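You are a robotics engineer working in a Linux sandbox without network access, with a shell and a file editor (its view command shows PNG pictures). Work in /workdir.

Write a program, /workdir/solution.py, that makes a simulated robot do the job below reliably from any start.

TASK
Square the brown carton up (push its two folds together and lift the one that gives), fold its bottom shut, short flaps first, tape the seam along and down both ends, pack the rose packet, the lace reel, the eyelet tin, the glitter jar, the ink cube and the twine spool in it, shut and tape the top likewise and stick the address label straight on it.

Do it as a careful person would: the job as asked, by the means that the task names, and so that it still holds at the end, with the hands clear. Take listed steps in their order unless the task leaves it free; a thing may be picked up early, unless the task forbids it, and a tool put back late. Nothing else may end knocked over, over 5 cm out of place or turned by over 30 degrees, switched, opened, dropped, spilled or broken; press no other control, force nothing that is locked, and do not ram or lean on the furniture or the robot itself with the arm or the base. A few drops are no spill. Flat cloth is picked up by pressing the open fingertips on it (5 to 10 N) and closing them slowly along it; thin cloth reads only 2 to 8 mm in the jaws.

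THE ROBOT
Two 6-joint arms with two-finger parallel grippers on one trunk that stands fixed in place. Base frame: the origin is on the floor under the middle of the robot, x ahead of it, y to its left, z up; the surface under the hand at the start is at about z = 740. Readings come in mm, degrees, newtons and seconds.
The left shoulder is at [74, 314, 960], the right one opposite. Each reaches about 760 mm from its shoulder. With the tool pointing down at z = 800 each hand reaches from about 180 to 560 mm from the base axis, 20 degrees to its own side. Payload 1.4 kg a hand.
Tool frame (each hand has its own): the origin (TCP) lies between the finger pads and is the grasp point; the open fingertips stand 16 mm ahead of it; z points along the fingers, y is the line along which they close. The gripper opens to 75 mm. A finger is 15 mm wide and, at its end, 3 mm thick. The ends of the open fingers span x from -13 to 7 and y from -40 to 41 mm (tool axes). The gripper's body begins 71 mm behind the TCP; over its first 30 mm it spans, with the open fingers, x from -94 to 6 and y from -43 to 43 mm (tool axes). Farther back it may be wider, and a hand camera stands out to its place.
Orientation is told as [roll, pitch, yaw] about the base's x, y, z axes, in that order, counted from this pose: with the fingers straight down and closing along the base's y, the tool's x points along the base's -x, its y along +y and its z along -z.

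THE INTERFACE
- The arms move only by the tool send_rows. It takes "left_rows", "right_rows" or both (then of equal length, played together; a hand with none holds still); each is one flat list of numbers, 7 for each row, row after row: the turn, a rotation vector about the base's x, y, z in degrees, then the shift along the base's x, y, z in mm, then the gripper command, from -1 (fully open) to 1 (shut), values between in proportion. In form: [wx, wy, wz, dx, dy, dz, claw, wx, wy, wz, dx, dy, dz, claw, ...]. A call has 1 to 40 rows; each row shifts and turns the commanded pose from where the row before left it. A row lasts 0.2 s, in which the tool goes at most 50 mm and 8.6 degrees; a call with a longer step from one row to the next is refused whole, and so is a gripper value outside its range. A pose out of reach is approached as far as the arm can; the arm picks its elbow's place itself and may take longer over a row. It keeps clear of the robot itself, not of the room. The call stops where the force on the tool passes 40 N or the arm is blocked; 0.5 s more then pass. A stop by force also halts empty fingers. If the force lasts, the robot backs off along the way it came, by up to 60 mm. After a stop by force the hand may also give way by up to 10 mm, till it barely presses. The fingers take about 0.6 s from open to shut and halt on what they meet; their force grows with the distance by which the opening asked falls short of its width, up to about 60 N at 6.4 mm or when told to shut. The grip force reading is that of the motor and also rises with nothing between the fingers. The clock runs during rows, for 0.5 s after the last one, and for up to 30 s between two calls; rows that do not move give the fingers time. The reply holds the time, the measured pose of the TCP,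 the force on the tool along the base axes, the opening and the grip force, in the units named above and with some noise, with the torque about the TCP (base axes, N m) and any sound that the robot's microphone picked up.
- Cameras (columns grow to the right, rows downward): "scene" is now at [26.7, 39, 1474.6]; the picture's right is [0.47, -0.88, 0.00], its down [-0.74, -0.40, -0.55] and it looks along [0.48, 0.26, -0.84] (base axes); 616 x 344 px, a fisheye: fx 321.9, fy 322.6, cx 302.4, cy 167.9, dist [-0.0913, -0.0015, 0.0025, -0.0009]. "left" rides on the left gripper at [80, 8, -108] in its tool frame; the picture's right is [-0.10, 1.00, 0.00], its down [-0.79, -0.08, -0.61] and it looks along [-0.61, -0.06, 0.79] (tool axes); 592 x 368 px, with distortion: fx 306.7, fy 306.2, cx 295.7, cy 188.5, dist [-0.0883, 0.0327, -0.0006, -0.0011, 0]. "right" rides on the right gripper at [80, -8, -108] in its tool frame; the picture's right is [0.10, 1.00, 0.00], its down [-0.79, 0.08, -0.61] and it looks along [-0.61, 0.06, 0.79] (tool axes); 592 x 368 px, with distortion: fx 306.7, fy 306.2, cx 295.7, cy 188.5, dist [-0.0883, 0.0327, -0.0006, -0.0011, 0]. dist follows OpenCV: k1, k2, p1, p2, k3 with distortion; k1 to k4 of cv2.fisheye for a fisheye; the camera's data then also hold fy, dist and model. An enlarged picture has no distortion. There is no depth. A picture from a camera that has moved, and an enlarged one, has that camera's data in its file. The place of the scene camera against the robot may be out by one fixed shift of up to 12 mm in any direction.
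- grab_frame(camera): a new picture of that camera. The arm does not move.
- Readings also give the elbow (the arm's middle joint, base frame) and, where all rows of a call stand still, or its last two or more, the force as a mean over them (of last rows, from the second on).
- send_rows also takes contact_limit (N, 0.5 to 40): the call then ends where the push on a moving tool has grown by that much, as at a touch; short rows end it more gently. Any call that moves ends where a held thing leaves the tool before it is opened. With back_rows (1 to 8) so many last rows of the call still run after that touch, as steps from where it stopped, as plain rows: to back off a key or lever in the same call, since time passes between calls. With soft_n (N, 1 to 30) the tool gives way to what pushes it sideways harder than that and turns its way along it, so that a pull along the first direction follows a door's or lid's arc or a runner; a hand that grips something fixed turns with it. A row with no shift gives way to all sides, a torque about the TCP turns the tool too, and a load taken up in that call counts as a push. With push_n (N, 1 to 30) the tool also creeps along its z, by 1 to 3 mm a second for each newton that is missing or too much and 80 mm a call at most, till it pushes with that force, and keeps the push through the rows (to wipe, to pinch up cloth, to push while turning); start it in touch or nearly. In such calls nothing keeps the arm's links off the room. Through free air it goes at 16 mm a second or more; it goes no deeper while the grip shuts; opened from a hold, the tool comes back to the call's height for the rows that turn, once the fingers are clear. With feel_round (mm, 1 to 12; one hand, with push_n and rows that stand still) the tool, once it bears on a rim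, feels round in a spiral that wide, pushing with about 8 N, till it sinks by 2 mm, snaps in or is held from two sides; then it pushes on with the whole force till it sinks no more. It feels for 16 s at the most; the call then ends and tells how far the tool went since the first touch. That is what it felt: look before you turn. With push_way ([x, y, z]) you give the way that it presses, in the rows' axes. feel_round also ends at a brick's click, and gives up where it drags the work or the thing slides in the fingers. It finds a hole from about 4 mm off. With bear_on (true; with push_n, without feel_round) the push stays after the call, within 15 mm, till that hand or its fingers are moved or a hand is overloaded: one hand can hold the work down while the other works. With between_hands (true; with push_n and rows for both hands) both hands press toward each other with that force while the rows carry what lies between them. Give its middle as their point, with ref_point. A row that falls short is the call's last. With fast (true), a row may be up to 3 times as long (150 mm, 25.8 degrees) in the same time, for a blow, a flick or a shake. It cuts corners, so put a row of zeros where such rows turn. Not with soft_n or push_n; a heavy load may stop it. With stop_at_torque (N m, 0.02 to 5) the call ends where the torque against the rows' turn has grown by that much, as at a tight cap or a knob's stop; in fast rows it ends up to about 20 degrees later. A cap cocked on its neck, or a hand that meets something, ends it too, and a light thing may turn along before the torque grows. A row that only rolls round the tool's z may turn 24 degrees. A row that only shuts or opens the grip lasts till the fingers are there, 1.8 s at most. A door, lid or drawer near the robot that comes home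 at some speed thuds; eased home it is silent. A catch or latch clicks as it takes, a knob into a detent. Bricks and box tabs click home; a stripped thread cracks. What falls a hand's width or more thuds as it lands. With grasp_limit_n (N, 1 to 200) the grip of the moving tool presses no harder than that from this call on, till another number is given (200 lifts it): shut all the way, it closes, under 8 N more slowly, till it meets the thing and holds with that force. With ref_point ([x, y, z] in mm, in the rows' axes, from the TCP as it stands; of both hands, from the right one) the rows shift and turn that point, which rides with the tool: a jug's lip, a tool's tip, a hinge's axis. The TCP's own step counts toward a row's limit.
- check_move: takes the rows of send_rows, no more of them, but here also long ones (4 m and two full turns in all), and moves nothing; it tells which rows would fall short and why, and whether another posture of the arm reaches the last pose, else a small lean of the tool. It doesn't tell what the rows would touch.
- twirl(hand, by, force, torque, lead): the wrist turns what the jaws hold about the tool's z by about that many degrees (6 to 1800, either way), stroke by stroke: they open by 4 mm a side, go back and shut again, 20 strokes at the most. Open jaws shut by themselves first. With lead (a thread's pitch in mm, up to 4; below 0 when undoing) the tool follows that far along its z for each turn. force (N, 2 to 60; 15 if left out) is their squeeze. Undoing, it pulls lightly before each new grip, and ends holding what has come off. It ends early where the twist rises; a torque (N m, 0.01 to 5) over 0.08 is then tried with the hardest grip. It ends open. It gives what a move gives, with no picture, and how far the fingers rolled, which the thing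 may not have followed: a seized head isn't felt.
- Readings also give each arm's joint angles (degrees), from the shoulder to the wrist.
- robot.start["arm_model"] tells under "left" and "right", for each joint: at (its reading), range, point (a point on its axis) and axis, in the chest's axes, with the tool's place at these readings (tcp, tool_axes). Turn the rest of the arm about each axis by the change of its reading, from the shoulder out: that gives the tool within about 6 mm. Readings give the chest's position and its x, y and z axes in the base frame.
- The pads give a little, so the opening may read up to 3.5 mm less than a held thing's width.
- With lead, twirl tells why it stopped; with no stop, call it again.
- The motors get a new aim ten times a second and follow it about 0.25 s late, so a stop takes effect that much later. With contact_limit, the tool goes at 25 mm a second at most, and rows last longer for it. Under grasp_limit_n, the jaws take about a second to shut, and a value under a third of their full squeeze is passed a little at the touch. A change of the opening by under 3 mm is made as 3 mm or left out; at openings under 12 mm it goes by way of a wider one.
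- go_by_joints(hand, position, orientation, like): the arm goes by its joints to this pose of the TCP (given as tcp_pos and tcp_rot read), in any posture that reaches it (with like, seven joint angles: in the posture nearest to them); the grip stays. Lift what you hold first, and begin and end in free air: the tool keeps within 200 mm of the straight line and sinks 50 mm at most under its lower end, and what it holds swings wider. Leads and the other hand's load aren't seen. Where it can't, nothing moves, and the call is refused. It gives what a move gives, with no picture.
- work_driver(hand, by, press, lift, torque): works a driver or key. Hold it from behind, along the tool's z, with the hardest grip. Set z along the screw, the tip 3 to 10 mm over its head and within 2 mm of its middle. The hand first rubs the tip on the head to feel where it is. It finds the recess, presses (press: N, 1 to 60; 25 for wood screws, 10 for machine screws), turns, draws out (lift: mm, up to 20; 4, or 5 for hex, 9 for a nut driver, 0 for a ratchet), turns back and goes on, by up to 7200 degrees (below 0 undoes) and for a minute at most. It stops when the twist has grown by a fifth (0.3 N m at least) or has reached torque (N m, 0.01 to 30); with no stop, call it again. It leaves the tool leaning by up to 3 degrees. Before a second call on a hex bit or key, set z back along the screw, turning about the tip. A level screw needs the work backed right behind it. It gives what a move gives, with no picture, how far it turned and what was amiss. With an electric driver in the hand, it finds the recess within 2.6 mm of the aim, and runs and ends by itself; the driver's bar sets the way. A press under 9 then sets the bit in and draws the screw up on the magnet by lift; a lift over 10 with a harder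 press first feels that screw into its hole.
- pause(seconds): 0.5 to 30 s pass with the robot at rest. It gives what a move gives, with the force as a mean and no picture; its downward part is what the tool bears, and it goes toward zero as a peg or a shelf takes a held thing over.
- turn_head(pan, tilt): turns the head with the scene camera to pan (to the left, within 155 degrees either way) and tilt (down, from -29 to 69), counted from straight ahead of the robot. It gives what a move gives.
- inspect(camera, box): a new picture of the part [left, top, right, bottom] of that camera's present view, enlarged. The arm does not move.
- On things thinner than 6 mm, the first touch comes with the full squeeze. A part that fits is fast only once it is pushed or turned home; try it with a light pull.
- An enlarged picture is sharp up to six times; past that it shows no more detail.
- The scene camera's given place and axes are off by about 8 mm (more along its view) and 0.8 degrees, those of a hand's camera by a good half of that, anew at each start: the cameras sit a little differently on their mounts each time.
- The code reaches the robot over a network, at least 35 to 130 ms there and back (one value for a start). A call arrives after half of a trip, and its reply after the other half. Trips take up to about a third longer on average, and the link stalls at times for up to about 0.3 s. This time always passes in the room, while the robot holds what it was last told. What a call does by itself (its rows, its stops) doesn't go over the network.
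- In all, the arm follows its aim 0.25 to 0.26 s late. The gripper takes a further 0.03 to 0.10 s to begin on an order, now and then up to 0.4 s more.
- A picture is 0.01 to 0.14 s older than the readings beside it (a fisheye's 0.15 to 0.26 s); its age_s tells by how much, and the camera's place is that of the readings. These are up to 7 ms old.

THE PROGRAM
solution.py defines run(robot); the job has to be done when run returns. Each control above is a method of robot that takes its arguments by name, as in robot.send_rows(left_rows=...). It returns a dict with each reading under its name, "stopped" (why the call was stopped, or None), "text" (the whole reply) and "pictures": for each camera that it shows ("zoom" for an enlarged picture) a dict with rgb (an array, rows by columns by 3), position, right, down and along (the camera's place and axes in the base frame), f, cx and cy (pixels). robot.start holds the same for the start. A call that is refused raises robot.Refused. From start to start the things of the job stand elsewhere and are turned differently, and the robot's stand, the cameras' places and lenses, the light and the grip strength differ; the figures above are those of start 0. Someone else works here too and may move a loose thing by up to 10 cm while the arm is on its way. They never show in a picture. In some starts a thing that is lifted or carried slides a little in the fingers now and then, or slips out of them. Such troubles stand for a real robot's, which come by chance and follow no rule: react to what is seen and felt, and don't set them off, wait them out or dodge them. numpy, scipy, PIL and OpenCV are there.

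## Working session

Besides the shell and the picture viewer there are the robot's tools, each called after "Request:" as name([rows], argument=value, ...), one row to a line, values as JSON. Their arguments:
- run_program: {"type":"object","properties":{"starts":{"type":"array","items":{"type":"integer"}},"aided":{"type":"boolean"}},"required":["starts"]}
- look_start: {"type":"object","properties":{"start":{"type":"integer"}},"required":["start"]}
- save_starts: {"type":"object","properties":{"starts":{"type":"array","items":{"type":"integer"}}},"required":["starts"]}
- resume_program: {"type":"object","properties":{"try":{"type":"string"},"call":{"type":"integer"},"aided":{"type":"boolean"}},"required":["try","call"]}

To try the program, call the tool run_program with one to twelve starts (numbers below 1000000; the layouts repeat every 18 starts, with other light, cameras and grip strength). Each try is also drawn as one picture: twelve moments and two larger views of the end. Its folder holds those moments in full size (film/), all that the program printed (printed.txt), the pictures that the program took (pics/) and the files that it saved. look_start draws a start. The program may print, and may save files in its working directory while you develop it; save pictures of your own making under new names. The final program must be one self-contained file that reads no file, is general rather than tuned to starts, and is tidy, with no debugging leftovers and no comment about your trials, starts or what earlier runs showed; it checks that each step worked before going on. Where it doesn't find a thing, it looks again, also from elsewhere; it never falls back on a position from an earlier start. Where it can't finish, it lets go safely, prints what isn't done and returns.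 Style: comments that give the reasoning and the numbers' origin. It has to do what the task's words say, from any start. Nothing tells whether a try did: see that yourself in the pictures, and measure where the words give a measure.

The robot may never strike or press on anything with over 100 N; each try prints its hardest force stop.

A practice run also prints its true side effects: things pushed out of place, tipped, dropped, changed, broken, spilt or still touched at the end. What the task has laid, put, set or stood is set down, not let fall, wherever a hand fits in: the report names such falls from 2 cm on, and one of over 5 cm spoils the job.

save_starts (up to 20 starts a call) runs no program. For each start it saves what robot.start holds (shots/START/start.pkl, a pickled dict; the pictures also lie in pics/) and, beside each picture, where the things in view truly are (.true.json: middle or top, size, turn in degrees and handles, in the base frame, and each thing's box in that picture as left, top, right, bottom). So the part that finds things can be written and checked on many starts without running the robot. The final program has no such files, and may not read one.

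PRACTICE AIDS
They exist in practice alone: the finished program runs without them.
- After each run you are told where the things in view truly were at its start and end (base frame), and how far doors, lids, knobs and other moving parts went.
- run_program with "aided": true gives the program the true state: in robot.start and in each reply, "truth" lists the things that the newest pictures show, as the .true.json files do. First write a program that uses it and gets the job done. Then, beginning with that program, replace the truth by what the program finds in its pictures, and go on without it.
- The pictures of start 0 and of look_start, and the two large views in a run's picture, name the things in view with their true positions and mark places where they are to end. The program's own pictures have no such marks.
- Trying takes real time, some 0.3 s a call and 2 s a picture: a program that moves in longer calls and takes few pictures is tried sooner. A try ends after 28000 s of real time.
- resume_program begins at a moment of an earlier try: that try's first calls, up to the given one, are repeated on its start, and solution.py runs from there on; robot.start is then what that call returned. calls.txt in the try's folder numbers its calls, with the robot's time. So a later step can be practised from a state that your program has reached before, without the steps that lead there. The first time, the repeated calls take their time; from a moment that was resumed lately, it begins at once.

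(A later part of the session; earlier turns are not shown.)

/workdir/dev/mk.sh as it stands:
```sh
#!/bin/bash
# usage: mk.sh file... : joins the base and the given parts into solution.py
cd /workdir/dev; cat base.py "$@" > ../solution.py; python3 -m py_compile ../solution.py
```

```bash
cd /workdir; cat src/06_eyes.py; for f in dev2/*.py dev2/mk.sh; do echo "#### $f"; cat $f; done; ls dev runs
```

```text
# -------------------------------------------------------------------------------- cameras

HEAD = dict(pan=-4, tilt=60)          # the fisheye then takes in the whole table
CARTON_TINT = vec(0.39, 0.17)         # of the board, less that of the table in the same picture


def flat_outline(eye=vec(0, 0, 5000)):
    """Points (u, v, z) round the flat carton as seen from `eye`, and their outward normals."""
    fold = WIDTH - LENGTH / 2                           # where the two upper walls meet
    far, long, short = LENGTH / 2 + WIDTH, LONG_WALL / 2 + FLAP, SHORT_WALL / 2 + FLAP
    low, high = TABLE + 2 * BOARD, TABLE + 13.5         # the layers gape by 2 degrees
    left, right = -LENGTH / 2 + FLAP_SLIT, far - FLAP_SLIT
    lines = [((-LENGTH / 2, -42, low), (-LENGTH / 2, 42, low), -EX), ((far, -45, high), (far, 45, high), EX)]
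    for s in (-1, 1):
        lines += [((fold + 8, s * long, high), (right - 5, s * long, high), s * EY),
                  ((right, s * 58, high), (right, s * (long - 5), high), EX),
                  ((left, s * 55, low), (left, s * (short - 5), low), -EX),
                  ((left, s * short, low), (fold - 8, s * short, high), s * EY)]
    points, normals = [], []
    for a, b, normal in lines:
        for point in np.linspace(a, b, int(norm(vec(*a) - b) / 8))[1:]:
            # On the left half the long flap below sticks out, unless the short one hides it.
            below = vec(point[0], normal[1] * long, TABLE + BOARD)
            spread = [(p - eye) @ normal / (eye[2] - p[2]) for p in (point, below)]
            points.append(below if normal[1] and point[0] < fold and spread[1] > spread[0] else point)
            normals.append(normal)
    return np.array(points), np.array(normals)


def across_edges(view, points, tangents, normals):
    """Where model edge points fall in a picture, and the outward direction there."""
    pixels = view.pixels(points)
    along = unit(view.pixels(points + tangents) - pixels + 1e-9)
    across = along[:, ::-1] * vec(-1, 1)
    outward = ((view.pixels(points + normals) - pixels) * across).sum(1)
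    return pixels, across * np.where(outward < 0, -1, 1)[:, None]


def profiles(image, pixels, across, steps):
    """The image along short lines across edges, each the mean of three such lines."""
    lines = pixels[:, None] + steps[:, None] * across[:, None]
    along = (across[:, ::-1] * vec(-1, 1))[:, None]
    return sum(sample(image, lines + k * along) for k in (-1.5, 0, 1.5)) / 3


def steepest(slopes, steps, reach):
    """Offset and height of the highest peak of each row, favouring those near the middle."""
    best = np.clip(np.argmax(slopes * np.exp(-(steps / reach)**2 / 2), 1), 1, len(steps) - 2)
    a, b, c = (slopes[np.arange(len(best)), best + k] for k in (-1, 0, 1))
    part = np.clip((a - c) / (2 * np.minimum(a - 2 * b + c, -1e-6)), -1, 1)
    return steps[best] + part * (steps[1] - steps[0]), b


class Cameras:
    """Takes pictures and puts them in their true places; finds those places to begin with."""

    def __init__(self, rig):
        self.rig = rig
        self.errors = {name: np.zeros(6) for name in ("scene", "left", "right")}   # shift, turn
        self.table_tints = {}
        self.latest = {}              # each camera's last whole picture, for aiming zooms

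    def take(self, arm=None, around=None):
        """A picture from the scene camera or a hand's, enlarged round some points if given."""
        name, robot = arm.name if arm else "scene", self.rig.robot
        if around is None or arm or name not in self.latest:
            self.latest[name] = self.register(robot.grab_frame(camera=name)["pictures"][name], arm)
        whole = self.corrected(self.latest[name])
        if around is None:
            return whole
        pixels = whole.pixels(np.array(around))
        low = np.clip(pixels.min(0), 0, whole.size - 30)
        high = np.clip(pixels.max(0), low + 29, whole.size - 1)
        box = [int(side) for side in (*low, *high)]
        return self.corrected(self.register(robot.inspect(camera=name, box=box)["pictures"]["zoom"], arm))

    def register(self, picture, arm):
        view = View(picture)
        view.camera, view.arm = arm.name if arm else "scene", arm
        view.as_read = view.position, view.axes
        if arm:
            weight, exerted = arm.torques(arm.reading, arm.aim)
            view.reading, view.load = arm.reading, weight - exerted
            view.tool = arm.chain(arm.reading)[:2]
        return view

    def corrected(self, view):
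        view, error = copy.copy(view), self.errors[view.camera]
        position, axes = view.as_read
        if view.arm is None:
            view.position, view.axes = position + error[:3], spin(error[3:]) @ axes
        else:
            arm, (read_tip, read_axes) = view.arm, view.tool
            tip, tool = arm.chain(view.reading + arm.offsets + arm.sag * view.load)[:2]
            view.position = tip + tool @ (read_axes.T @ (position - read_tip) + error[:3])
            view.axes = tool @ spin(error[3:]) @ read_axes.T @ axes
        return view

    def learn_table_tint(self, views, points):
        """The table is the greenest thing that many of these points on it show."""
        tints = np.concatenate([tint(sample(view.rgb, view.pixels(points[view.shows(points)])))
                                for view in views])
        tints = tints[tints[:, 0] < np.percentile(tints[:, 0], 25) + 0.06]
        self.table_tints[views[0].camera] = np.median(tints, 0)

    def tints(self, view, rgb):
        """Tints in which the table is zero, so that a camera's colour cast drops out."""
        return tint(rgb) - self.table_tints[view.camera]

    def plan_view(self, view, xs, ys, z=TABLE):
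        """The picture laid out on a level plane: rows follow xs, columns ys."""
        grid = np.stack(np.meshgrid(xs, ys, [z], indexing="ij"), -1)[:, :, 0]
        return sample(view.rgb, view.pixels(grid)) * view.shows(grid, 1)[..., None]

    def find_flat_carton(self):
        """Slides and turns a rectangle over the board-coloured part of the table."""
        view = self.take()
        xs, ys = np.arange(0, 900, 4.0), np.arange(-800, 700, 4.0)
        if "scene" not in self.table_tints:
            spots = [(x, y, TABLE) for x in range(300, 620, 10) for y in range(-500, 360, 10)]
            self.learn_table_tint([view], vec(*spots))
        board = norm(self.tints(view, self.plan_view(view, xs, ys, TABLE + 8)) - CARTON_TINT) < 0.2
        cells = np.stack(np.meshgrid(*[np.arange(-280, 281, 4.0)] * 2, indexing="ij"), -1)
        half = vec(LENGTH + WIDTH, LONG_WALL + 2 * FLAP) / 2
        best = (0, None)
        for yaw in range(-178, 0, 2):                   # the bottom flaps face the robot
            beyond = (np.abs(cells @ Place(ZERO, yaw).axes[:2, :2]) - half).max(-1)
            pattern = np.select([beyond < 0, beyond < 25], [1, -1]) / (beyond < 0).sum()
            scores = cv2.filter2D(board.astype(np.float32), -1, pattern.astype(np.float32),
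                                  borderType=cv2.BORDER_CONSTANT)
            i, j = np.unravel_index(scores.argmax(), scores.shape)
            if scores[i, j] > best[0]:
                best = scores[i, j], Place(vec(xs[i], ys[j], 0) - heading(yaw) * WIDTH / 2, yaw)
        if best[0] < 0.6:
            raise Trouble("no flat carton is to be seen")
        return best[1]

    def flat_edges(self, view, place, reach):
        """Outline points of the flat carton, the pixels where they show, and the normals there."""
        outline, normals = flat_outline((view.position - place.centre) @ place.axes)
        points, normals = place.centre + outline @ place.axes.T, normals @ place.axes.T
        pixels, across = across_edges(view, points, np.cross(normals, EZ), normals)
        steps = np.arange(-reach - 2, reach + 2.1, 0.5)
        colours = profiles(view.rgb.astype(np.float32), pixels, across, steps)
        brown = colours[..., 0] - np.exp(self.table_tints[view.camera][0]) * colours[..., 1]
        offsets, _ = steepest(-gaussian_filter1d(brown, 2, order=1), steps, reach)
        found = pixels + offsets[:, None] * across
        sides = self.tints(view, profiles(view.rgb.astype(np.float32), found, across, vec(-4, 7)))
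        good = (view.shows(points, 10) & (np.abs(offsets) < reach)
                & (norm(sides[:, 0] - CARTON_TINT) < 0.2) & (norm(sides[:, 1]) < 0.12))
        return outline[good], found[good], across[good]

    def viewpoints(self, arm, place, count):
        """Postures, as unlike as can be, in which a hand's camera sees much of the flat carton."""
        lens = self.register(self.rig.robot.start["pictures"][arm.name], None)
        start_tip, start_axes = read_pose(self.rig.robot.start, arm)
        start_tip = start_tip + TIP_AHEAD * start_axes[:, 2]
        outline, normals = flat_outline()
        outline = place.centre + outline @ place.axes.T
        random = np.random.default_rng(1)
        postures = random.uniform((-20, -20, 40, -10, 35, -105), (85, 70, 150, 80, 145, 105), (20000, 6))
        tips, axes = arm.chain(postures)[:2]
        near = (axes[:, 2, 2] < -0.4) & (tips[:, 2] < 1020) & (tips[:, 0] > 220) & (tips[:, 2] > 840)
        postures, tips, axes = postures[near], tips[near], axes[near]
        usable = []
        for i in np.flatnonzero(self.rig.gap(arm, postures, FULL_OPEN) > 25):
            rotation = axes[i] @ start_axes.T
            view = lens.moved(rotation, tips[i] - rotation @ start_tip)
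            seen = (view.shows(outline, 25) & (view.pixels(outline)[:, 1] < 175)    # above the fingers
                    & (norm(outline - view.position) < 520))
            if min((seen & (np.abs(normals[:, k]) > 0.5)).sum() for k in (0, 1)) >= 16:
                usable.append(postures[i])
        if len(usable) < count:
            raise Trouble(f"the {arm.name} hand's camera gets no view of the carton")
        usable, weights = np.array(usable), vec(1, 1, 1, 1, 1, 0.6)
        chosen, tour = [usable.mean(0)], [arm.joints]
        while len(chosen) <= count:
            apart = norm((usable[:, None] - chosen) * weights).min(1)
            chosen.append(usable[apart.argmax()])
        chosen = chosen[1:]
        while chosen:
            tour.append(chosen.pop(int(np.argmin(norm((chosen - tour[-1]) * weights)))))
        return tour[1:]

    def calibrate(self, views, place):
        """Fits the flat carton's place and all errors of arms and cameras to its outline.

        The carton's known size and the table's height fix the scale and the level, and the
        two shoulders fix the rest.  Spreads are the errors that the robot's description gives.
        """
        def apply(values):
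            self.errors["scene"] = values[3:9]
            for arm, own in zip(self.rig.arms, values[9:].reshape(2, 3, 6)):
                arm.offsets, self.errors[arm.name], arm.sag = own[0], own[1], SAG + own[2]
            return Place(place.centre + at_height(values, 0), place.yaw + values[2])

        def misses(values, edges):
            at = apply(values)
            return np.concatenate([
                ((self.corrected(view).pixels(at.centre + outline @ at.axes.T) - found) * across).sum(1)
                for view, (outline, found, across) in zip(views, edges)])

        per_arm = [1.5] * 6 + [3] * 3 + [0.4] * 3 + [0.001, 0.05, 0.08, 0.15, 0.15, 0.001]
        # Neighbouring edge points share their errors, so the spreads are narrowed threefold.
        spreads = vec(30, 30, 6, 9, 9, 9, 0.8, 0.8, 0.8, *per_arm, *per_arm) / 3
        values = np.zeros(len(spreads))
        for reach in (40, 28, 18, 10, 5, 3, 3):
            at = apply(values)
            edges = [self.flat_edges(self.corrected(view), at, reach) for view in views]
            values = fit(lambda v: misses(v, edges), values, spreads, reach / 4, rounds=2)
        left_over = np.abs(misses(values, edges))
        fitting = sum(len(outline) > 15 for outline, _, _ in edges)
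        if fitting < 0.7 * len(views) or np.median(left_over) > 0.6:
            raise Trouble("the cameras' pictures of the flat carton do not agree")
        return apply(values)
#### dev2/lib.py
import glob,pickle,json,sys,time,os
exec(''.join(open(f).read() for f in sorted(glob.glob('/workdir/src/[0-9]*.py'))))
np.set_printoptions(precision=1,suppress=True,linewidth=190)
def save(im,name='/tmp/a.png'): cv2.imwrite(name,np.ascontiguousarray(im[...,::-1]))
def mont(ims,cols,w=None):
    if w: ims=[cv2.resize(i,(w,int(i.shape[0]*w/i.shape[1])),interpolation=cv2.INTER_AREA if w<i.shape[1] else cv2.INTER_CUBIC) for i in ims]
    H=max(i.shape[0] for i in ims);W=max(i.shape[1] for i in ims)
    M=np.zeros((H*((len(ims)+cols-1)//cols),W*cols,3),np.uint8)
    for k,i in enumerate(ims): M[k//cols*H:k//cols*H+i.shape[0],k%cols*W:k%cols*W+i.shape[1]]=i if i.ndim==3 else i[...,None]
    save(M)
def dots(im,px,col=(255,0,255),k=1,r=1):
    for u in px: cv2.circle(im,(int((u[0]+.5)*k*16-8),int((u[1]+.5)*k*16-8)),r*16,col,-1,cv2.LINE_AA,4)
    return im
def text(im,s):
    im=im.copy(); cv2.putText(im,s,(4,18),0,.55,(255,255,0),2); return im
#### dev2/off.py
exec(open('/workdir/dev2/lib.py').read())
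_src=open('/workdir/dev2/spy.py').read().replace("_out = open('out.txt', 'w')","_out=sys.stdout"); exec(_src)
def load(path,n=0):
    class R: start=pickle.load(open(f'/workdir/shots/{n%18}/start.pkl','rb'))
    rig=Rig(R); eyes=(Eyes if 'Eyes' in globals() else Cameras)(rig)
    D=thaw(pickle.load(open(path,'rb')),{'left':rig.left,'right':rig.right,'@rig':rig,'@eyes':eyes,'@spy':R})
    return rig,eyes,D
def ring(place):
    o,n=flat_outline(); return place.centre+((o+n*25)*[1,1,0]+TABLE*EZ)@place.axes.T
#### dev2/spy.py


# ---- dev harness
import pickle, builtins, time, base64, traceback, json
np.set_printoptions(precision=1, suppress=True, linewidth=200)
_out = open('out.txt', 'w')
def log(*a): builtins.print(*a, file=_out, flush=True)
class Spy:
    def __init__(s, robot, n=0):
        s.robot, s.n, s.start, s.Refused = robot, n, robot.start, robot.Refused
        s.truth, s.clock, s.now = {}, robot.start.get('clock', 0), {}; s.note(robot.start)
    def note(s, r):
        if r.get('truth'):
            s.now = {t['name']: t for t in r['truth']}; s.truth.update(s.now)
        s.clock = r.get('clock', s.clock)
        for l in r.get('text', '').split('\n'):
            if 'out of reach' in l: log('   !', s.n, l[:160])
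        if r.get('stopped'): log('   ! stopped', s.n, str(r['stopped'])[:100])
    def __getattr__(s, name):
        f = getattr(s.robot, name)
        def call(**k):
            s.n += 1; r = f(**k); s.note(r); return r
        return call
def freeze(o):
    if isinstance(o, Spy): return ('@spy',)
    if isinstance(o, Arm): return ('@arm', o.name)
    if isinstance(o, Rig): return ('@rig',)
    if type(o).__name__ in ('Cameras', 'Eyes', 'TrueEyes'): return ('@eyes',)
    if isinstance(o, dict): return ('@dict', [(freeze(k), freeze(v)) for k, v in o.items()])
    if isinstance(o, (list, tuple)): return ('@list' if isinstance(o, list) else '@tuple', [freeze(v) for v in o])
    if hasattr(o, '__dict__') and type(o).__name__ in globals(): return ('@obj', type(o).__name__, freeze(vars(o)))
    return o
def thaw(o, refs):
    if not isinstance(o, tuple): return o
    if o[0] == '@dict': return {thaw(k, refs): thaw(v, refs) for k, v in o[1]}
    if o[0] == '@list': return [thaw(v, refs) for v in o[1]]
    if o[0] == '@tuple': return tuple(thaw(v, refs) for v in o[1])
    if o[0] == '@obj':
        x = object.__new__(globals()[o[1]]); vars(x).update(thaw(o[2], refs)); return x
    return refs[o[-1]]
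#### dev2/t1.py
def run(robot):
    spy=Spy(robot); rig=Rig(spy); eyes=Cameras(rig); t0=time.time()
    rig.park(); rig.read(spy.turn_head(**HEAD)); log(list(rig.reply.keys())[-3:], list(rig.reply.get('pictures',{})))
    D=dict(views=[],tiles=[],track=[]); place=eyes.find_flat_carton(); D['whole']=eyes.latest['scene']; D['place']=place
    log(place.centre,place.yaw,spy.truth['brown carton']['centre'],spy.truth['brown carton']['yaw'],eyes.table_tints)
    for u in (-15,185): D['views'].append(eyes.take(around=[place(u+a,b,TABLE) for a in (-135,135) for b in (-165,165)]))
    for y in (330,0,-330,-600):
        for x in (340,600): D['tiles'].append(eyes.take(around=[vec(x+a,y+b,TABLE) for a in (-160,160) for b in (-190,190)]))
    rig.obstacles['back']=[Block(vec(900,0,900),np.eye(3),(340,900,300))]
    for arm in rig.arms:
        for q in eyes.viewpoints(arm,place,9):
            q0=arm.reading; rig.travel(arm,Aim(*arm.chain(q)[:2]),75); D['views'].append(eyes.take(arm))
            D['track'].append((arm.name,q0,arm.solve(arm.told[0]+16*arm.told[1][:,2],arm.told[1])[0],arm.reading))
        rig.park(arm)
    D['after']=eyes.take(); D['truth']=spy.truth; D['tints']=eyes.table_tints
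    pickle.dump(freeze(D),open('D.pkl','wb')); log('calls',spy.n,spy.clock,time.time()-t0)
#### dev2/t2.py
def run(robot):
    spy=Spy(robot); rig=Rig(spy); eyes=Cameras(rig); t0=time.time()
    rig.park(); rig.read(spy.turn_head(**HEAD))
    D=dict(views=[],track=[],bad=[]); place=eyes.find_flat_carton(); D['place']=place
    for u in (-15,185): D['views'].append(eyes.take(around=[place(u+a,b,TABLE) for a in (-135,135) for b in (-165,165)]))
    rig.obstacles['back']=[Block(vec(900,0,900),np.eye(3),(340,900,300))]
    for arm in rig.arms:
        for q in eyes.viewpoints(arm,place,42):
            q0=arm.reading
            try: rig.travel(arm,Aim(*arm.chain(q)[:2]),75)
            except Trouble as e: log(e,q0,arm.reading,q,arm.body_gap(arm.reading),arm.pose.tip); D['bad'].append((arm.name,arm.reading))
            q1=arm.reading; rig.wait(.6); D['views'].append(eyes.take(arm))
            D['track'].append((arm.name,q0,arm.solve(arm.told[0]+16*arm.told[1][:,2],arm.told[1])[0],arm.reading,q1))
        rig.park(arm)
    D['truth']=spy.truth; D['tints']=eyes.table_tints
    pickle.dump(freeze(D),open('D.pkl','wb')); log('calls',spy.n,spy.clock,time.time()-t0)
#### dev2/mk.sh
#!/bin/bash
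# joins src and the given dev parts into solution.py
cd /workdir/dev2; cat ../src/[0-9]*.py "$@" > ../solution.py; python3 -m py_compile ../solution.py
dev:
ba0.py
ba1.py
ba2.py
ba3.py
base.py
bodyfit.py
cal0.py
cal1.py
cal2.py
e1.py
e10.py
e11.py
e12.py
e13.py
e14.py
e15.py
e16.py
e17.py
e18.py
e19.py
e2.py
e20.py
e21.py
e22.py
e23.py
e24.py
e25.py
e26.py
e27.py
e28.py
e29.py
e3.py
e4.py
e5.py
e6.py
e7.py
e8.py
e9.py
last.sh
mk.sh
mont.py

runs:
002_start0
003_start0
004_start0
005_start0
006_start0
007_start0
008_start0
009_start0
010_start0
011_start0
012_start0
013_start0
014_start0
015_start0
016_start0
017_start0
018_start0
019_start0
020_start0
021_start0
022_start0
023_start0
024_start0
025_start0
026_start0
027_start0
028_start0
029_start0
030_start0
031_start0
032_start0
033_start0
034_start0
035_start0
036_start0
037_start0
038_start0
039_start0
040_start0
041_start0
042_start0
043_start0
044_start0
045_start0
046_start0
047_start0
048_start0
049_start0
050_start0
051_start0
051_start1
051_start14
051_start17
051_start4
051_start8
052_start0
052_start4
053_start0
053_start4
```

```bash
cd /workdir/dev; cat base.py cal0.py; for f in e9 e13 e14; do echo "#### $f"; cat $f.py; done
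```

```text
import numpy as np, json, pickle, cv2, time
from scipy.spatial.transform import Rotation as Rot
np.set_printoptions(precision=1,suppress=True,linewidth=170)
A=lambda *v: np.array(v,float)
EX,EY,EZ=np.eye(3)
DOWN=np.diag([-1.,1,-1])
def rot(axis,deg):
    axis=np.asarray(axis,float); return Rot.from_rotvec(axis/np.linalg.norm(axis)*np.radians(deg)).as_matrix()
def rvec(R): return np.degrees(Rot.from_matrix(R).as_rotvec())
def from_rvec(v): return Rot.from_rotvec(np.radians(v)).as_matrix()
def rpy(r,p,y): return Rot.from_euler('xyz',[r,p,y],degrees=True).as_matrix()@DOWN
def to_rpy(R): return Rot.from_matrix(R@DOWN).as_euler('xyz',degrees=True)
def unit(v): v=np.asarray(v,float); return v/np.linalg.norm(v)
def frame(z,x=None,y=None):
    z=unit(z)
    if x is not None:
        x=unit(x-np.dot(x,z)*z); y=np.cross(z,x)
    else:
        y=unit(y-np.dot(y,z)*z); x=np.cross(y,z)
    return np.c_[x,y,z]
SIDE={'left':1,'right':-1}
LO=A(-148,-88,2,-88,2,-118); HI=A(173,118,175,88,178,118)
Q0=A(0,0,90,0,90,0)
TOOL0=np.array([[0,0,1.],[0,1,0],[-1,0,0]])
def chain(h,q):
    s=SIDE[h]
    P=np.array([[60,300*s,919],[80,300*s,960],[80,300*s,1224],[325,300*s,1284],[399,300*s,1284],[434,300*s,1284],[565.3,300*s,1240]],float)
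    X=np.array([[0,0,-s],[0,1,0],[0,1,0],[0,1,0],[0,0,s],[-s,0,0]],float)
    R=np.eye(3); p=P[0]; pts=[];axes=[];Rs=[]
    for i in range(6):
        pts.append(p); axes.append(R@X[i])
        R=R@rot(X[i],q[i]-Q0[i]); Rs.append(R); p=p+R@(P[i+1]-P[i])
    return p,R@TOOL0,np.array(pts),np.array(axes),Rs
def fk(h,q): return chain(h,q)[:2]
def ik(h,p,R):
    s=SIDE[h]
    W=p-166.3*R[:,2]-44*R[:,0]-A(60,300*s,960)
    a=np.arctan2(W[1],W[0]); Rz=rot(EZ,np.degrees(a)); z=Rz.T@R[:,2]
    psi=np.arcsin(np.clip(z[1],-1,1)); phi=np.arctan2(-z[2],z[0])
    if phi<-np.pi/2: phi+=2*np.pi
    u=np.hypot(W[0],W[1])-20-74*np.cos(phi); v=W[2]+74*np.sin(phi)
    l1,l2=264.,np.hypot(245,60); b=np.arctan2(60,245)
    c=(u*u+v*v-l1*l1-l2*l2)/(2*l1*l2)
    e=np.arccos(np.clip(c,-1,1))
    q2=np.arctan2(u,v)-np.arctan2(l2*np.sin(e),l1+l2*np.cos(e)); q3=e+b
    q4=phi-q2-(q3-np.pi/2)
    M=(Rz@rot(EY,np.degrees(phi))@rot(EZ,np.degrees(psi))).T@R@TOOL0.T
    q6=np.arctan2(M[2,1],M[1,1])
    q=np.degrees(A(-s*a,q2,q3,q4,np.pi/2+s*psi,-s*q6))
    margin=min((q-LO).min(),(HI-q).min(),(l1+l2-np.hypot(u,v))*0.5)
    return q,margin
def six(j): j=np.array(j,float); return np.delete(j,2)

class Bot:
    def __init__(s,robot):
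        s.r=robot; s.last=robot.start; s.truth=robot.start.get('truth')
        s.cmd={h:s.pose(h) for h in SIDE}
        s.claw={h:(1-2*s.last[h+'_gripper_width']/75) for h in SIDE}
        for h in SIDE:
            if s.last[h+'_grasp_force']>3: s.claw[h]=1.
            s.claw[h]=float(np.clip(s.claw[h],-1,1))
        s.log=[]
    def pose(s,h): return np.array(s.last[h+'_tcp_pos']),rpy(*s.last[h+'_tcp_rot'])
    def q(s,h): return six(s.last[h+'_joint angles'])
    def take(s,r):
        if 'clock' in r: s.last=r
        for l in r.get('text','').split('\n'):
            if 'heard' in l: print('  !',l[:200])
        if r.get('truth'): s.truth=r['truth']
        return r
    def T(s,name):
        for t in s.truth:
            if t['name']==name: return t
    def show(s,tag='',hands=SIDE):
        for h in hands:
            p,R=s.pose(h)
            print(tag,'t%.0f'%s.last['clock'],h[0],p,to_rpy(R),'err',p-s.cmd[h][0],rvec(R@s.cmd[h][1].T),'F',s.last[h+'_wrist_force'],'w',s.last[h+'_gripper_width'],s.last[h+'_grasp_force'],s.last['stopped'] or '')
    def play(s,paths,**kw):
        "paths: hand -> list of (p,R,claw)"
        n=max(len(v) for v in paths.values())
        for i0 in range(0,n,40):
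            args={}
            for h,v in paths.items():
                v=v+[v[-1]]*(n-len(v)); rows=[]; p0,R0=s.cmd[h]
                for p,R,c in v[i0:i0+40]:
                    rows+=[*rvec(R@R0.T),*(p-p0),c]; p0,R0=p,R
                args[h+'_rows']=[round(float(x),3) for x in rows]; s.cmd[h]=(p0,R0); s.claw[h]=c
            r=s.take(s.r.send_rows(**args,**kw))
            for l in r['text'].split('\n'):
                if 'out of reach' in l: print('  !',l[:200])
            if r['stopped'] or 'out of reach' in r['text']:
                print('  stopped:',r['stopped'])
                for h in paths: s.cmd[h]=s.pose(h)
                return False
        return True
    def line(s,h,p=None,R=None,claw=None,step=30,turn=6,start=None,n=None):
        p0,R0=start or s.cmd[h]
        p=p0 if p is None else np.array(p,float); R=R0 if R is None else R
        claw=s.claw[h] if claw is None else claw
        v=rvec(R@R0.T); n=n or int(max(1,np.ceil(np.linalg.norm(p-p0)/step),np.ceil(np.linalg.norm(v)/turn)))
        return [(p0+(p-p0)*t,from_rvec(v*t)@R0,claw) for t in np.arange(1,n+1)/n]
    def swing(s,h,p,R,claw=None,step=35,turn=7):
        q0,_=ik(h,*s.cmd[h]); q1,m=ik(h,np.array(p,float),R)
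        if m<0: print('  unreachable',h,p,q1,m)
        claw=s.claw[h] if claw is None else claw
        P=[fk(h,q0+(q1-q0)*t) for t in np.linspace(0,1,11)]
        n=int(max(1,np.ceil(10*max(max(np.linalg.norm(a[0]-b[0])/step,np.linalg.norm(rvec(a[1]@b[1].T))/turn) for a,b in zip(P,P[1:])))))
        return [(*fk(h,q0+(q1-q0)*t),claw) for t in np.arange(1,n+1)/n]
    def go(s,h,p=None,R=None,claw=None,step=30,turn=6,**kw): return s.play({h:s.line(h,p,R,claw,step,turn)},**kw)
    def jgo(s,h,p,R,claw=None,**kw): return s.play({h:s.swing(h,p,R,claw)},**kw)
    def by(s,h,d,**kw): return s.go(h,s.cmd[h][0]+np.array(d,float),**kw)
    def grip(s,h,c,n=4,**kw): return s.play({h:[(*s.cmd[h],c)]*n},**kw)
    def pic(s,cam,box=None,tag=None):
        r=s.take(s.r.inspect(camera=cam,box=[int(b) for b in box]) if box is not None else s.r.grab_frame(camera=cam))
        p=r['pictures']['zoom' if box is not None else cam]
        s.log.append(dict(cam=cam,tag=tag,pic=p,q={h:s.q(h) for h in SIDE},truth=r.get('truth'),last={k:v for k,v in s.last.items() if k not in('pictures','truth','text')}))
        if tag: cv2.imwrite(tag+'.png',p['rgb'][...,::-1])
        return p
    def save(s,name='log.pkl'): pickle.dump(s.log,open(name,'wb'))
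    def head(s,pan,tilt): s.take(s.r.turn_head(pan=pan,tilt=tilt))
    def zoom(s,P,size,cam='scene',tag=None,ref=None):
        c=ref or s.pic(cam); P=np.array(P,float); u=project(c,P[None])[0]; w=size/2*c['f']/np.linalg.norm(P-c['position'])
        H,W=c['rgb'].shape[:2]
        return s.pic(cam,[max(0,u[0]-w),max(0,u[1]-w),min(W,u[0]+w),min(H,u[1]+w)],tag)
def project(c,P):
    X=(np.asarray(P,float)-c['position'])@np.c_[c['right'],c['down'],c['along']]
    x=X[...,0]/X[...,2];y=X[...,1]/X[...,2]; r2=x*x+y*y
    if c.get('model')=='fisheye':
        k=c['dist'];r=np.sqrt(r2)+1e-12;t=np.arctan(r);g=t*(1+k[0]*t**2+k[1]*t**4+k[2]*t**6+k[3]*t**8)/r;x,y=x*g,y*g
    elif 'dist' in c:
        k=c['dist'];g=1+k[0]*r2+k[1]*r2**2+k[4]*r2**3
        x,y=x*g+2*k[2]*x*y+k[3]*(r2+2*x*x),y*g+k[2]*(r2+2*y*y)+2*k[3]*x*y
    return np.stack([c['cx']+c['f']*x,c['cy']+c.get('fy',c['f'])*y],-1)
def normed(c,uv):
    uv=np.asarray(uv,float).reshape(-1,1,2)
    K=np.array([[c['f'],0,c['cx']],[0,c.get('fy',c['f']),c['cy']],[0,0,1]])
    if c.get('model')=='fisheye': n=cv2.fisheye.undistortPoints(uv,K,np.array(c['dist'],float))
    else: n=cv2.undistortPointsIter(uv,K,np.array(c.get('dist',[0]*5),float),None,None,(3,30,1e-9))
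    return n.reshape(-1,2)
def rays(c,uv):
    n=normed(c,uv); return np.c_[n,np.ones(len(n))]@np.array([c['right'],c['down'],c['along']])
def on_plane(c,uv,z):
    d=rays(c,uv); return c['position']+d*((z-c['position'][2])/d[:,2])[:,None]
def look_pose(h,cam_pos,target,up=EZ,roll=0):
    s=SIDE[h]
    C=np.array([[-.1*s,1,0],[-.79,-.08*s,-.61],[-.61,-.06*s,.79]]).T
    U,_,V=np.linalg.svd(C);C=U@V
    al=unit(np.array(target,float)-cam_pos)
    out=unit(A(cam_pos[0]-60,cam_pos[1]-300*s,0))
    dn=unit(out+EZ*1.0-np.dot(out+EZ*1.0,al)*al); dn=rot(al,roll)@dn
    R=np.c_[np.cross(dn,al),dn,al]@C.T
    return np.array(cam_pos,float)-R@A(80,8*s,-108),R
def body(h,q):
    p,R,P,Ax,Rs=chain(h,q); T=lambda *v:p+R@A(*v)
    M=np.array([(P[2]+P[3])/2,P[3],P[4],P[5],T(-44,0,-110),T(80,8*SIDE[h],-108),T(-90,0,-60),T(0,0,16),T(-44,43,-70),T(-44,-43,-70)]); r=A(49,33,19,37,35,16,13,18,28,28)
    d=np.stack([M[:,0]-174,M[:,2]-853],-1); box=np.linalg.norm(np.maximum(d,0),axis=-1)+np.minimum(d.max(-1),0)
    mast=np.hypot(M[:,0]+35,M[:,1])-32
    sh=np.linalg.norm(np.stack([np.hypot(M[:,0]-60,M[:,1]-300*SIDE[h]),np.maximum(M[:,2]-980,0)],-1),axis=-1)-66
    return (np.minimum(np.minimum(box,mast),sh)-r).min()
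def room(h,tip,R):
    q,m=ik(h,np.array(tip,float)-16*R[:,2],R); return round(m),round(body(h,q))
def tau(h,q,load=0,at=None):
    p,Rt,P,Ax,Rs=chain(h,q)
    ms=[(1,1.47,(P[1]+P[2])/2),(2,.98,(P[2]+P[3])/2),(3,.47,(P[3]+P[4])/2),(4,.4,P[4]*.3+P[5]*.7),(5,.8,p-100*Rt[:,2]-35*Rt[:,0])]
    return np.array([sum(np.dot(Ax[i],np.cross(c-P[i],-9.81*m*EZ))/1000 for k,m,c in ms if k>=i) for i in range(6)])
WARN=[0]
OFF={'left':A(-0.07,0.07,-1.38,-0.33,-0.4,-0.88),'right':A(-0.26,0.83,-1.81,1.46,0.74,-0.28)}
SAG={'left':A(0,.04,.13,.45,.48,0),'right':A(0,0,.13,.58,.16,0)}
def to_true(h,p,R):
    q,_=ik(h,p,R); return fk(h,q+OFF[h]+SAG[h]*tau(h,q))
def to_read(h,p,R):
    q,m=ik(h,p,R); 
    if m<-1 and time.time()-WARN[0]>1: print('  unreachable',h,p,q,m); WARN[0]=time.time()
    return fk(h,q-OFF[h]-SAG[h]*tau(h,q))
class CBot(Bot):
    def __init__(s,robot):
        Bot.__init__(s,robot); s.tc={h:to_true(h,*s.cmd[h]) for h in SIDE}
    def tplay(s,paths,**kw):
        ok=s.play({h:[(*to_read(h,p,R),c) for p,R,c in v] for h,v in paths.items()},**kw)
        for h,v in paths.items(): s.tc[h]=v[-1][:2] if ok else s.tp(h)
        return ok
    def tp(s,h): return to_true(h,*s.pose(h))
    def tl(s,h,tip=None,R=None,claw=None,step=30,turn=6,start=None,n=None):
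        p0,R0=start or s.tc[h]; R=R0 if R is None else R
        tip=p0+16*R0[:,2] if tip is None else np.array(tip,float)
        return [(p-16*r[:,2],r,c) for p,r,c in s.line(h,tip,R,claw,step,turn,(p0+16*R0[:,2],R0),n)]
    def ts(s,h,tip,R,claw=None):
        return [(*to_true(h,p,r),c) for p,r,c in s.swing(h,*to_read(h,np.array(tip,float)-16*R[:,2],R),claw)]
    def tgo(s,h,tip=None,R=None,claw=None,step=30,turn=6,**kw): return s.tplay({h:s.tl(h,tip,R,claw,step,turn)},**kw)
    def tj(s,h,tip,R,claw=None,**kw): return s.tplay({h:s.ts(h,tip,R,claw)},**kw)
    def tip(s,h): p,R=s.tp(h); return p+16*R[:,2]
    def ctip(s,h): p,R=s.tc[h]; return p+16*R[:,2]
    def tby(s,h,d,**kw): return s.tgo(h,s.ctip(h)+np.array(d,float),**kw)
    def st(s,tag='',hands=(),pic=False):
        if pic: s.pic('scene',tag=tag)
        else: s.take(s.r.grab_frame(camera='scene'))
        c=s.T('brown carton'); o=[tag,'t%.0f'%s.last['clock']]
        if c: o+=[c['centre'],c['yaw'],c['tilt']]
        o+=[''.join(w[0] for w in t['name'].split()[2:])+'=%g'%t['now'] for t in s.truth if t['name'].startswith('brown carton') and 'now' in t and (abs(t['now'])>2) and t['name'][13:] not in ('back wall','left wall')]
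        for h in hands: o+=['|',h[0],s.tip(h),'e',s.tip(h)-s.ctip(h),'F',s.last[h+'_wrist_force'],'w',s.last[h+'_gripper_width']]
        print(*o)
PARK={h:fk(h,A(-65,0,85,80,90,0)) for h in SIDE}
def park(b,hands=SIDE):
    b.play({h:b.swing(h,*PARK[h]) for h in hands})
    for h in hands: b.tc[h]=to_true(h,*b.cmd[h])

import builtins
_out=open('out.txt','w')
def print(*a,**k): builtins.print(*a,file=_out,flush=True)
def jac(h,q,pt):
    p,R,P,Ax,_=chain(h,q)
    return np.array([np.r_[np.cross(Ax[i],pt-P[i])/1000,Ax[i]] for i in range(6)]).T
GIVE=A(.1,.1,.15,2.6,3.8,5)
def loaded(h,tip,R,F,claw=1):
    "true-frame command that rests at tip,R while the tip exerts F"
    q,m=ik(h,tip-16*R[:,2],R)
    if m<0: print('  unreachable',h,tip,q)
    return (*fk(h,q+GIVE*(jac(h,q,tip)[:3].T@np.array(F,float))),claw)
def lgo(b,goals,step=8,**kw):
    return b.tplay({h:[(p,R,g[2]) for p,R,_ in b.line(h,g[0],g[1],None,step,3,b.tc[h])] for h,g in goals.items()},**kw)
def tilt(b,h): return to_rpy(b.tp(h)[1])
def exact(b,h,tip,R=None,tol=1.,**kw):
    tip=np.array(tip,float); b.tgo(h,tip,R,**kw)
    for _ in range(3):
        e=b.tip(h)-tip
        if np.abs(e).max()<tol: break
        b.tby(h,-e*.9)
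def cframe(b):
    c=b.T('brown carton'); a=np.radians(c['yaw']); U=A(np.cos(a),np.sin(a),0); V=np.cross(EZ,U); O=A(*c['centre'][:2],0)
    return lambda u,v,z: O+u*U+v*V+z*EZ
def stand(b):
    "centre, long-axis yaw of the standing carton from the truth"
    b.take(b.r.grab_frame(camera='scene')); c=b.T('brown carton'); a=np.radians(c['yaw']); U=A(np.cos(a),np.sin(a),0)
    w=b.T('brown carton back wall')
    if w: C=(A(*c['centre'])+w['centre'])/2
    else: C=A(*c['centre'])+86.7*np.cross(EZ,U)*(1 if c['centre'][2]>850 else -1)
    return C*[1,1,0],U
def gun_tool(beta,flip): be=np.radians(beta); return frame(A(np.sin(be),0,-np.cos(be)),x=-EX*flip)
SEEN={'red tape gun':dict(handles=[[330,-449,769]],yaw=10)}
def gun(b):
    for cam in ('scene','right','left'):
        b.take(b.r.grab_frame(camera=cam)); t=b.T('red tape gun')
        if t: SEEN['red tape gun']=t; print('gun',t['centre'],t['handles'],t['yaw'],t['tilt'],t['foot_top_z']); break
    t=SEEN['red tape gun']; return A(*t['handles'][0]),rot(EZ,t['yaw'])
def leaned(yaw,t):
    "tool leaning t deg toward heading yaw, camera underneath"
    d=rot(EZ,yaw)@EX; t=np.radians(t); return frame(d*np.sin(t)-EZ*np.cos(t),x=-d)
class Gun:
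    "gun in the right hand; rel = (origin, axes) in the tool frame"
    ROLLER=A(234,-33,0); COM=A(125,10,-5)
    def __init__(s,b,rel): s.b=b; s.o,s.M=rel
    def now(s): p,R=s.b.tp('right'); return p+R@s.o,R@s.M
    def roller(s): O,G=s.now(); return O+G@s.ROLLER
    def cmd(s,roller,e,psi,F=(0,0,0)):
        G=rot(EZ,psi)@rot(EY,e)@rot(EX,90); O=roller-G@s.ROLLER; R=G@s.M.T; p=O-R@s.o
        q,m=ik('right',p,R)
        if m<0: print('  unreachable gun',q)
        t=jac('right',q,roller)[:3].T@np.array(F,float)+jac('right',q,O+G@s.COM)[:3].T@A(0,0,4.8)
        return (*fk('right',q+GIVE*t),1)
    def show(s,tag):
        O,G=s.now(); print('   ',tag,'roller',s.roller(),'e %.1f'%np.degrees(np.arcsin(-G[2,0])),'g3',G[:,2]*57.3,'F',s.b.last['right_wrist_force'],'w',s.b.last['right_gripper_width'])
Rk=rpy(0.8,22.6,-115.6); pk,Rk=to_true('right',A(318.5,-356.2,770.7),Rk)
REL=(Rk.T@(A(299,-395,769)-pk),Rk.T@rot(EZ,64))
class Stroke:
    def __init__(s,b,rel,C,U,top):
        s.b=b; s.g=Gun(b,rel); s.C=C+top*EZ; s.U=U; s.N=np.cross(EZ,U); s.psi=np.degrees(np.arctan2(U[1],U[0])); s.dn=0; s.w=np.zeros(3); s.ref=b.pic('scene'); s.hold=None; s.share=.7
    def P(s,a,z): return s.C+a*s.U+z*EZ
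    def to(s,a,z,e,F=(0,0),tag=None,step=6,gain=.6,tilt=0):
        b=s.b; r=s.P(a,z); p,R,_=s.g.cmd(r,e,s.psi,F[0]*s.U+F[1]*EZ); M=from_rvec(s.w+tilt*s.U)
        goal={'right':(r+M@(p-r)+s.dn*s.N,M@R,1)}
        if s.hold: goal['left']=loaded('left',s.hold[0],s.hold[1],-s.hold[2]*EZ-F[0]*s.U*s.share,s.hold[3])
        n=max(len(b.line(h,g[0],g[1],None,step,3,b.tc[h])) for h,g in goal.items())
        b.tplay({h:[(p,R,g[2]) for p,R,_ in b.line(h,g[0],g[1],start=b.tc[h],n=n)] for h,g in goal.items()})
        O,G=s.g.now(); d=s.g.roller()-s.C; err=np.degrees(np.cross(G[:,2],-s.N))+tilt*s.U; s.w+=gain*err; s.dn-=gain*(d@s.N)
        print('   %6.1f %5.1f %2d %-9s-> s %6.1f z %5.1f n %4.1f e %4.1f'%(a,z,e,F,d@s.U,d[2],d@s.N,np.degrees(np.arcsin(-G[2,0]))),'tilt',err[[0,2]],'F',b.last['right_wrist_force'],*(('L',b.tip('left')-s.hold[0],b.last['left_wrist_force']) if s.hold else ()))
        if tag: b.zoom(s.g.roller()+[0,0,10],260,tag=tag,ref=s.ref)
def far_look(b,C,z,tag):
    R=frame(rot(EY,-20)@-EZ,x=rot(EZ,63)@EX); b.tj('left',A(C[0]+150,170,1000),R,-1); b.tgo('left',A(C[0]+200,C[1]+150,z),R); b.pic('left',tag=tag); b.tgo('left',A(C[0]+150,170,1000))
def sq(h,c,N,ph,out=0,al=32):
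    s=SIDE[h]; a=np.radians(al); U=np.cross(N,EZ); d=rot(N,ph)@U
    R=frame(-s*N*np.cos(a)+d*np.sin(a),x=-s*N); return c+s*(88+out)*N+3*R[:,0],R
def sql(b,c,N,ph,F,step=8,out=0):
    goal={h:loaded(h,*sq(h,c,N,ph,out),-SIDE[h]*F*N,-1) for h in SIDE}
    n=max(len(b.line(h,g[0],g[1],None,step,4,b.tc[h])) for h,g in goal.items())
    return b.tplay({h:[(p,R,g[2]) for p,R,_ in b.line(h,g[0],g[1],start=b.tc[h],n=n)] for h,g in goal.items()})
def fresh(robot):
    b=CBot(robot)
    for h in SIDE:
        try: b.take(robot.go_by_joints(hand=h,position=b.last[h+'_tcp_pos'],orientation=b.last[h+'_tcp_rot']))
        except robot.Refused as e: print('refused',e)
    return b
def sq3(b,c,N,ph,F,step=8,out=0):
    goal={'right':loaded('right',*sq('right',c,N,ph,out,35),F*N,-.35),'left':loaded('left',*sq('left',c,N,75,out,40),-F*N,1)}
    n=max(len(b.line(h,g[0],g[1],None,step,4,b.tc[h])) for h,g in goal.items())
    return b.tplay({h:[(p,R,g[2]) for p,R,_ in b.line(h,g[0],g[1],start=b.tc[h],n=n)] for h,g in goal.items()})
#### e9
def run(robot):
    b=CBot(robot)
    b.tj('left',A(400,164,850),rpy(0,0,0),1); b.tgo('left',A(400,164,743),step=15); b.tgo('left',A(400,275,743),step=10);b.tby('left',[0,-10,0]);b.tby('left',[0,0,80])
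    t=np.radians(40); R=frame(A(np.sin(t),0,-np.cos(t)),x=EY); o=39*R[:,1]+3*R[:,0]
    y=0
    RR=rpy(36,0,0); oR=39*RR[:,1]+3*RR[:,0]
    b.tj('left',A(262,y,830)+o,R,-1)
    exact(b,'left',A(260,y,746.5)+o,step=15); b.st('a',['left'])
    b.tby('left',[18,0,0],step=3); b.st('b',['left']); pin=(b.tip('left')-o)*[1,1,0]+[2,0,743.5]+o
    lgo(b,{'left':loaded('left',pin,R,A(0,0,-14),-1)},step=3); b.st('c',['left']); print(b.tip('left')-o)
    P=cframe(b)
    b.tj('right',P(310,-10,830)+oR,RR,-1); exact(b,'right',P(305,-10,743)+oR,step=12); b.tgo('right',P(286,-10,743)+oR,step=4); b.st('g',SIDE)
    for th in (6,18):
        a=np.radians(th); b.tgo('right',P(120+170*np.cos(a)-8,-10,735+170*np.sin(a))+oR,step=4); b.st(f'h{th}',SIDE,True)
    RR=rpy(52,0,0); oR=39*RR[:,1]+3*RR[:,0]
    b.tgo('right',P(120+170*np.cos(a)-8,-10,735+170*np.sin(a))+oR,RR,step=4,turn=3); b.st(f'h2',SIDE,True)
    b.tgo('left',pin+[0,0,4],R,step=3); b.st('i',SIDE,True)
    b.tby('left',[-8,0,10],step=3); b.st('i2',SIDE,True)
    b.tby('left',[-5,0,70]); P=cframe(b); b.st('j')
    RL=rpy(-25,0,0)
    b.tj('left',P(-132,-10,850),RL,1); exact(b,'left',P(-132,-10,742),step=10); b.tby('left',[0,-6,0]);b.tby('left',[0,0,-7]); b.st('k',SIDE,True)
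    P=cframe(b)
    for th in (22,30,45,60,75,90,100):
        a=np.radians(th); b.tplay({'right':b.tl('right',P(120+170*np.cos(a)-20,-10,735+170*np.sin(a))+oR,step=6),'left':b.tl('left',None,rpy(-25-max(0,th-60)*.5,0,0),turn=2)}); b.st(f'l{th}',SIDE,True)
    for d in (20,20,20,30,30):
        b.tby('right',[0,-d,0],step=6); b.st(f'm{d}',[],True)
    b.take(robot.pause(seconds=10)); b.st('n')
#### e13
def run(robot):
    b=CBot(robot); b.st('a',SIDE); P=cframe(b); print(tilt(b,'left'),tilt(b,'right'))
    A0=b.tip('left')*[1,1,0]+[0,0,746]
    def to(th,ro,lr=None,dz=0,tag=None,du=0):
        a=np.radians(th); RR=rpy(ro,0,0); oR=39*RR[:,1]+3*RR[:,0]
        up=P(120-70+du,-5,746+172*np.sin(a)+dz)
        g={'right':b.tl('right',up-39*RR[:,1]+3*RR[:,0],RR,step=6,turn=3)}
        if lr is not None: g['left']=b.tl('left',A0+[0,172*np.cos(a),0],rpy(lr,0,0),step=6,turn=3)
        b.tplay(g); b.st(tag or f'l{th}',g,True)
    to(91,12,-40,3)
    to(100,12,-45,2); to(110,12,-52); to(120,12,-58,-2)
    b.tby('left',[0,30,5],step=6); b.st('b',SIDE,True); b.tgo('left',b.ctip('left')+[0,160,170],rpy(-20,0,0))
    for th,ro in ((130,8),(140,5),(150,0),(160,0),(168,0)): to(th,ro)
    for th in (160,150,135,120,100): to(th,0,tag=f'r{th}')
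    b.tby('right',[0,0,30],step=5); b.st('c',[],True)
    b.take(robot.pause(seconds=10)); b.st('d')
#### e14
def run(robot):
    b=CBot(robot); b.st('a'); P=cframe(b); U=P(1,0,0)-P(0,0,0); V=P(0,1,0)-P(0,0,0)
    b.tgo('right',b.tip('right')+[0,-150,0],rpy(20,-20,0)); park(b,['right'])
    al=np.radians(38); R=rot(-U,12)@frame(np.cos(al)*V+np.sin(al)*U,x=np.sin(al)*V-np.cos(al)*U)
    tip=P(20,-137+30,913)
    b.tj('left',P(-200,-50,1060),rot(-U,20)@R,-.3); b.st('a2')
    b.tj('left',P(-30,-170,1010),rot(-U,10)@R,-.3); b.st('b',['left'],True)
    exact(b,'left',tip-55*R[:,2],R); b.st('c',['left'],True)
    b.tgo('left',tip,step=10); b.st('d',['left'],True)
    b.tplay({'left':[(*b.tc['left'],1)]*6},grasp_limit_n=20); b.st('e',['left'],True)
    C0=P(0,0,828); R0=rot(-U,12); rel=tip-C0; Rrel=R0.T@R
    def at(p,yaw,C): 
        M=rot(EZ,yaw)@rot(-U,p); return C+M@rel,M@Rrel
    for p,yaw in ((12,0),(25,0),(45,0),(65,0),(85,0),(91,2)):
        a=np.radians(p); C=A(380,-20,740+137*np.sin(a)+88*np.cos(a)+min(30,p-12))
        b.tgo('left',*at(p,yaw,C),step=15,turn=4)
    b.tgo('left',*at(90,2,A(380,-20,880)),step=5); b.st(f'z',['left'])
    b.tplay({'left':[(*b.tc['left'],-.2)]*4}); b.st('o',['left'],True)
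    b.tby('left',-60*b.tc['left'][1][:,2],step=10); b.st('q',['left'],True)
    C,U=stand(b); print(C,U); U=U*np.sign(U[1])
    def pose(h,phi,out=0,r=62):
        n=U*SIDE[h]; a=np.radians(phi); t=np.radians(np.interp(phi,[0,90,135],[55,35,20]))
        return C+n*(122-r*np.sin(a)+(3+out)*np.cos(a))+EZ*(925+r*np.cos(a)+(3+out)*np.sin(a)),frame(-n*np.sin(t)-EZ*np.cos(t),x=n)
    b.tj('left',pose('left',0,60)[0]+[0,0,70],pose('left',0)[1],1)
    b.tplay({h:b.ts(h,*pose(h,0,40),1) for h in SIDE}); b.st('s',SIDE,True)
    for phi in (0,10,25,45,60,75,90,105,120,130):
        b.tplay({h:b.tl(h,*pose(h,phi),step=6,turn=3) for h in SIDE}); b.st(f'f{phi}',SIDE,True)
    for phi in (110,90,70,50):
        b.tplay({h:b.tl(h,*pose(h,phi),step=6,turn=3) for h in SIDE}); b.st(f'g{phi}',[],True)
```

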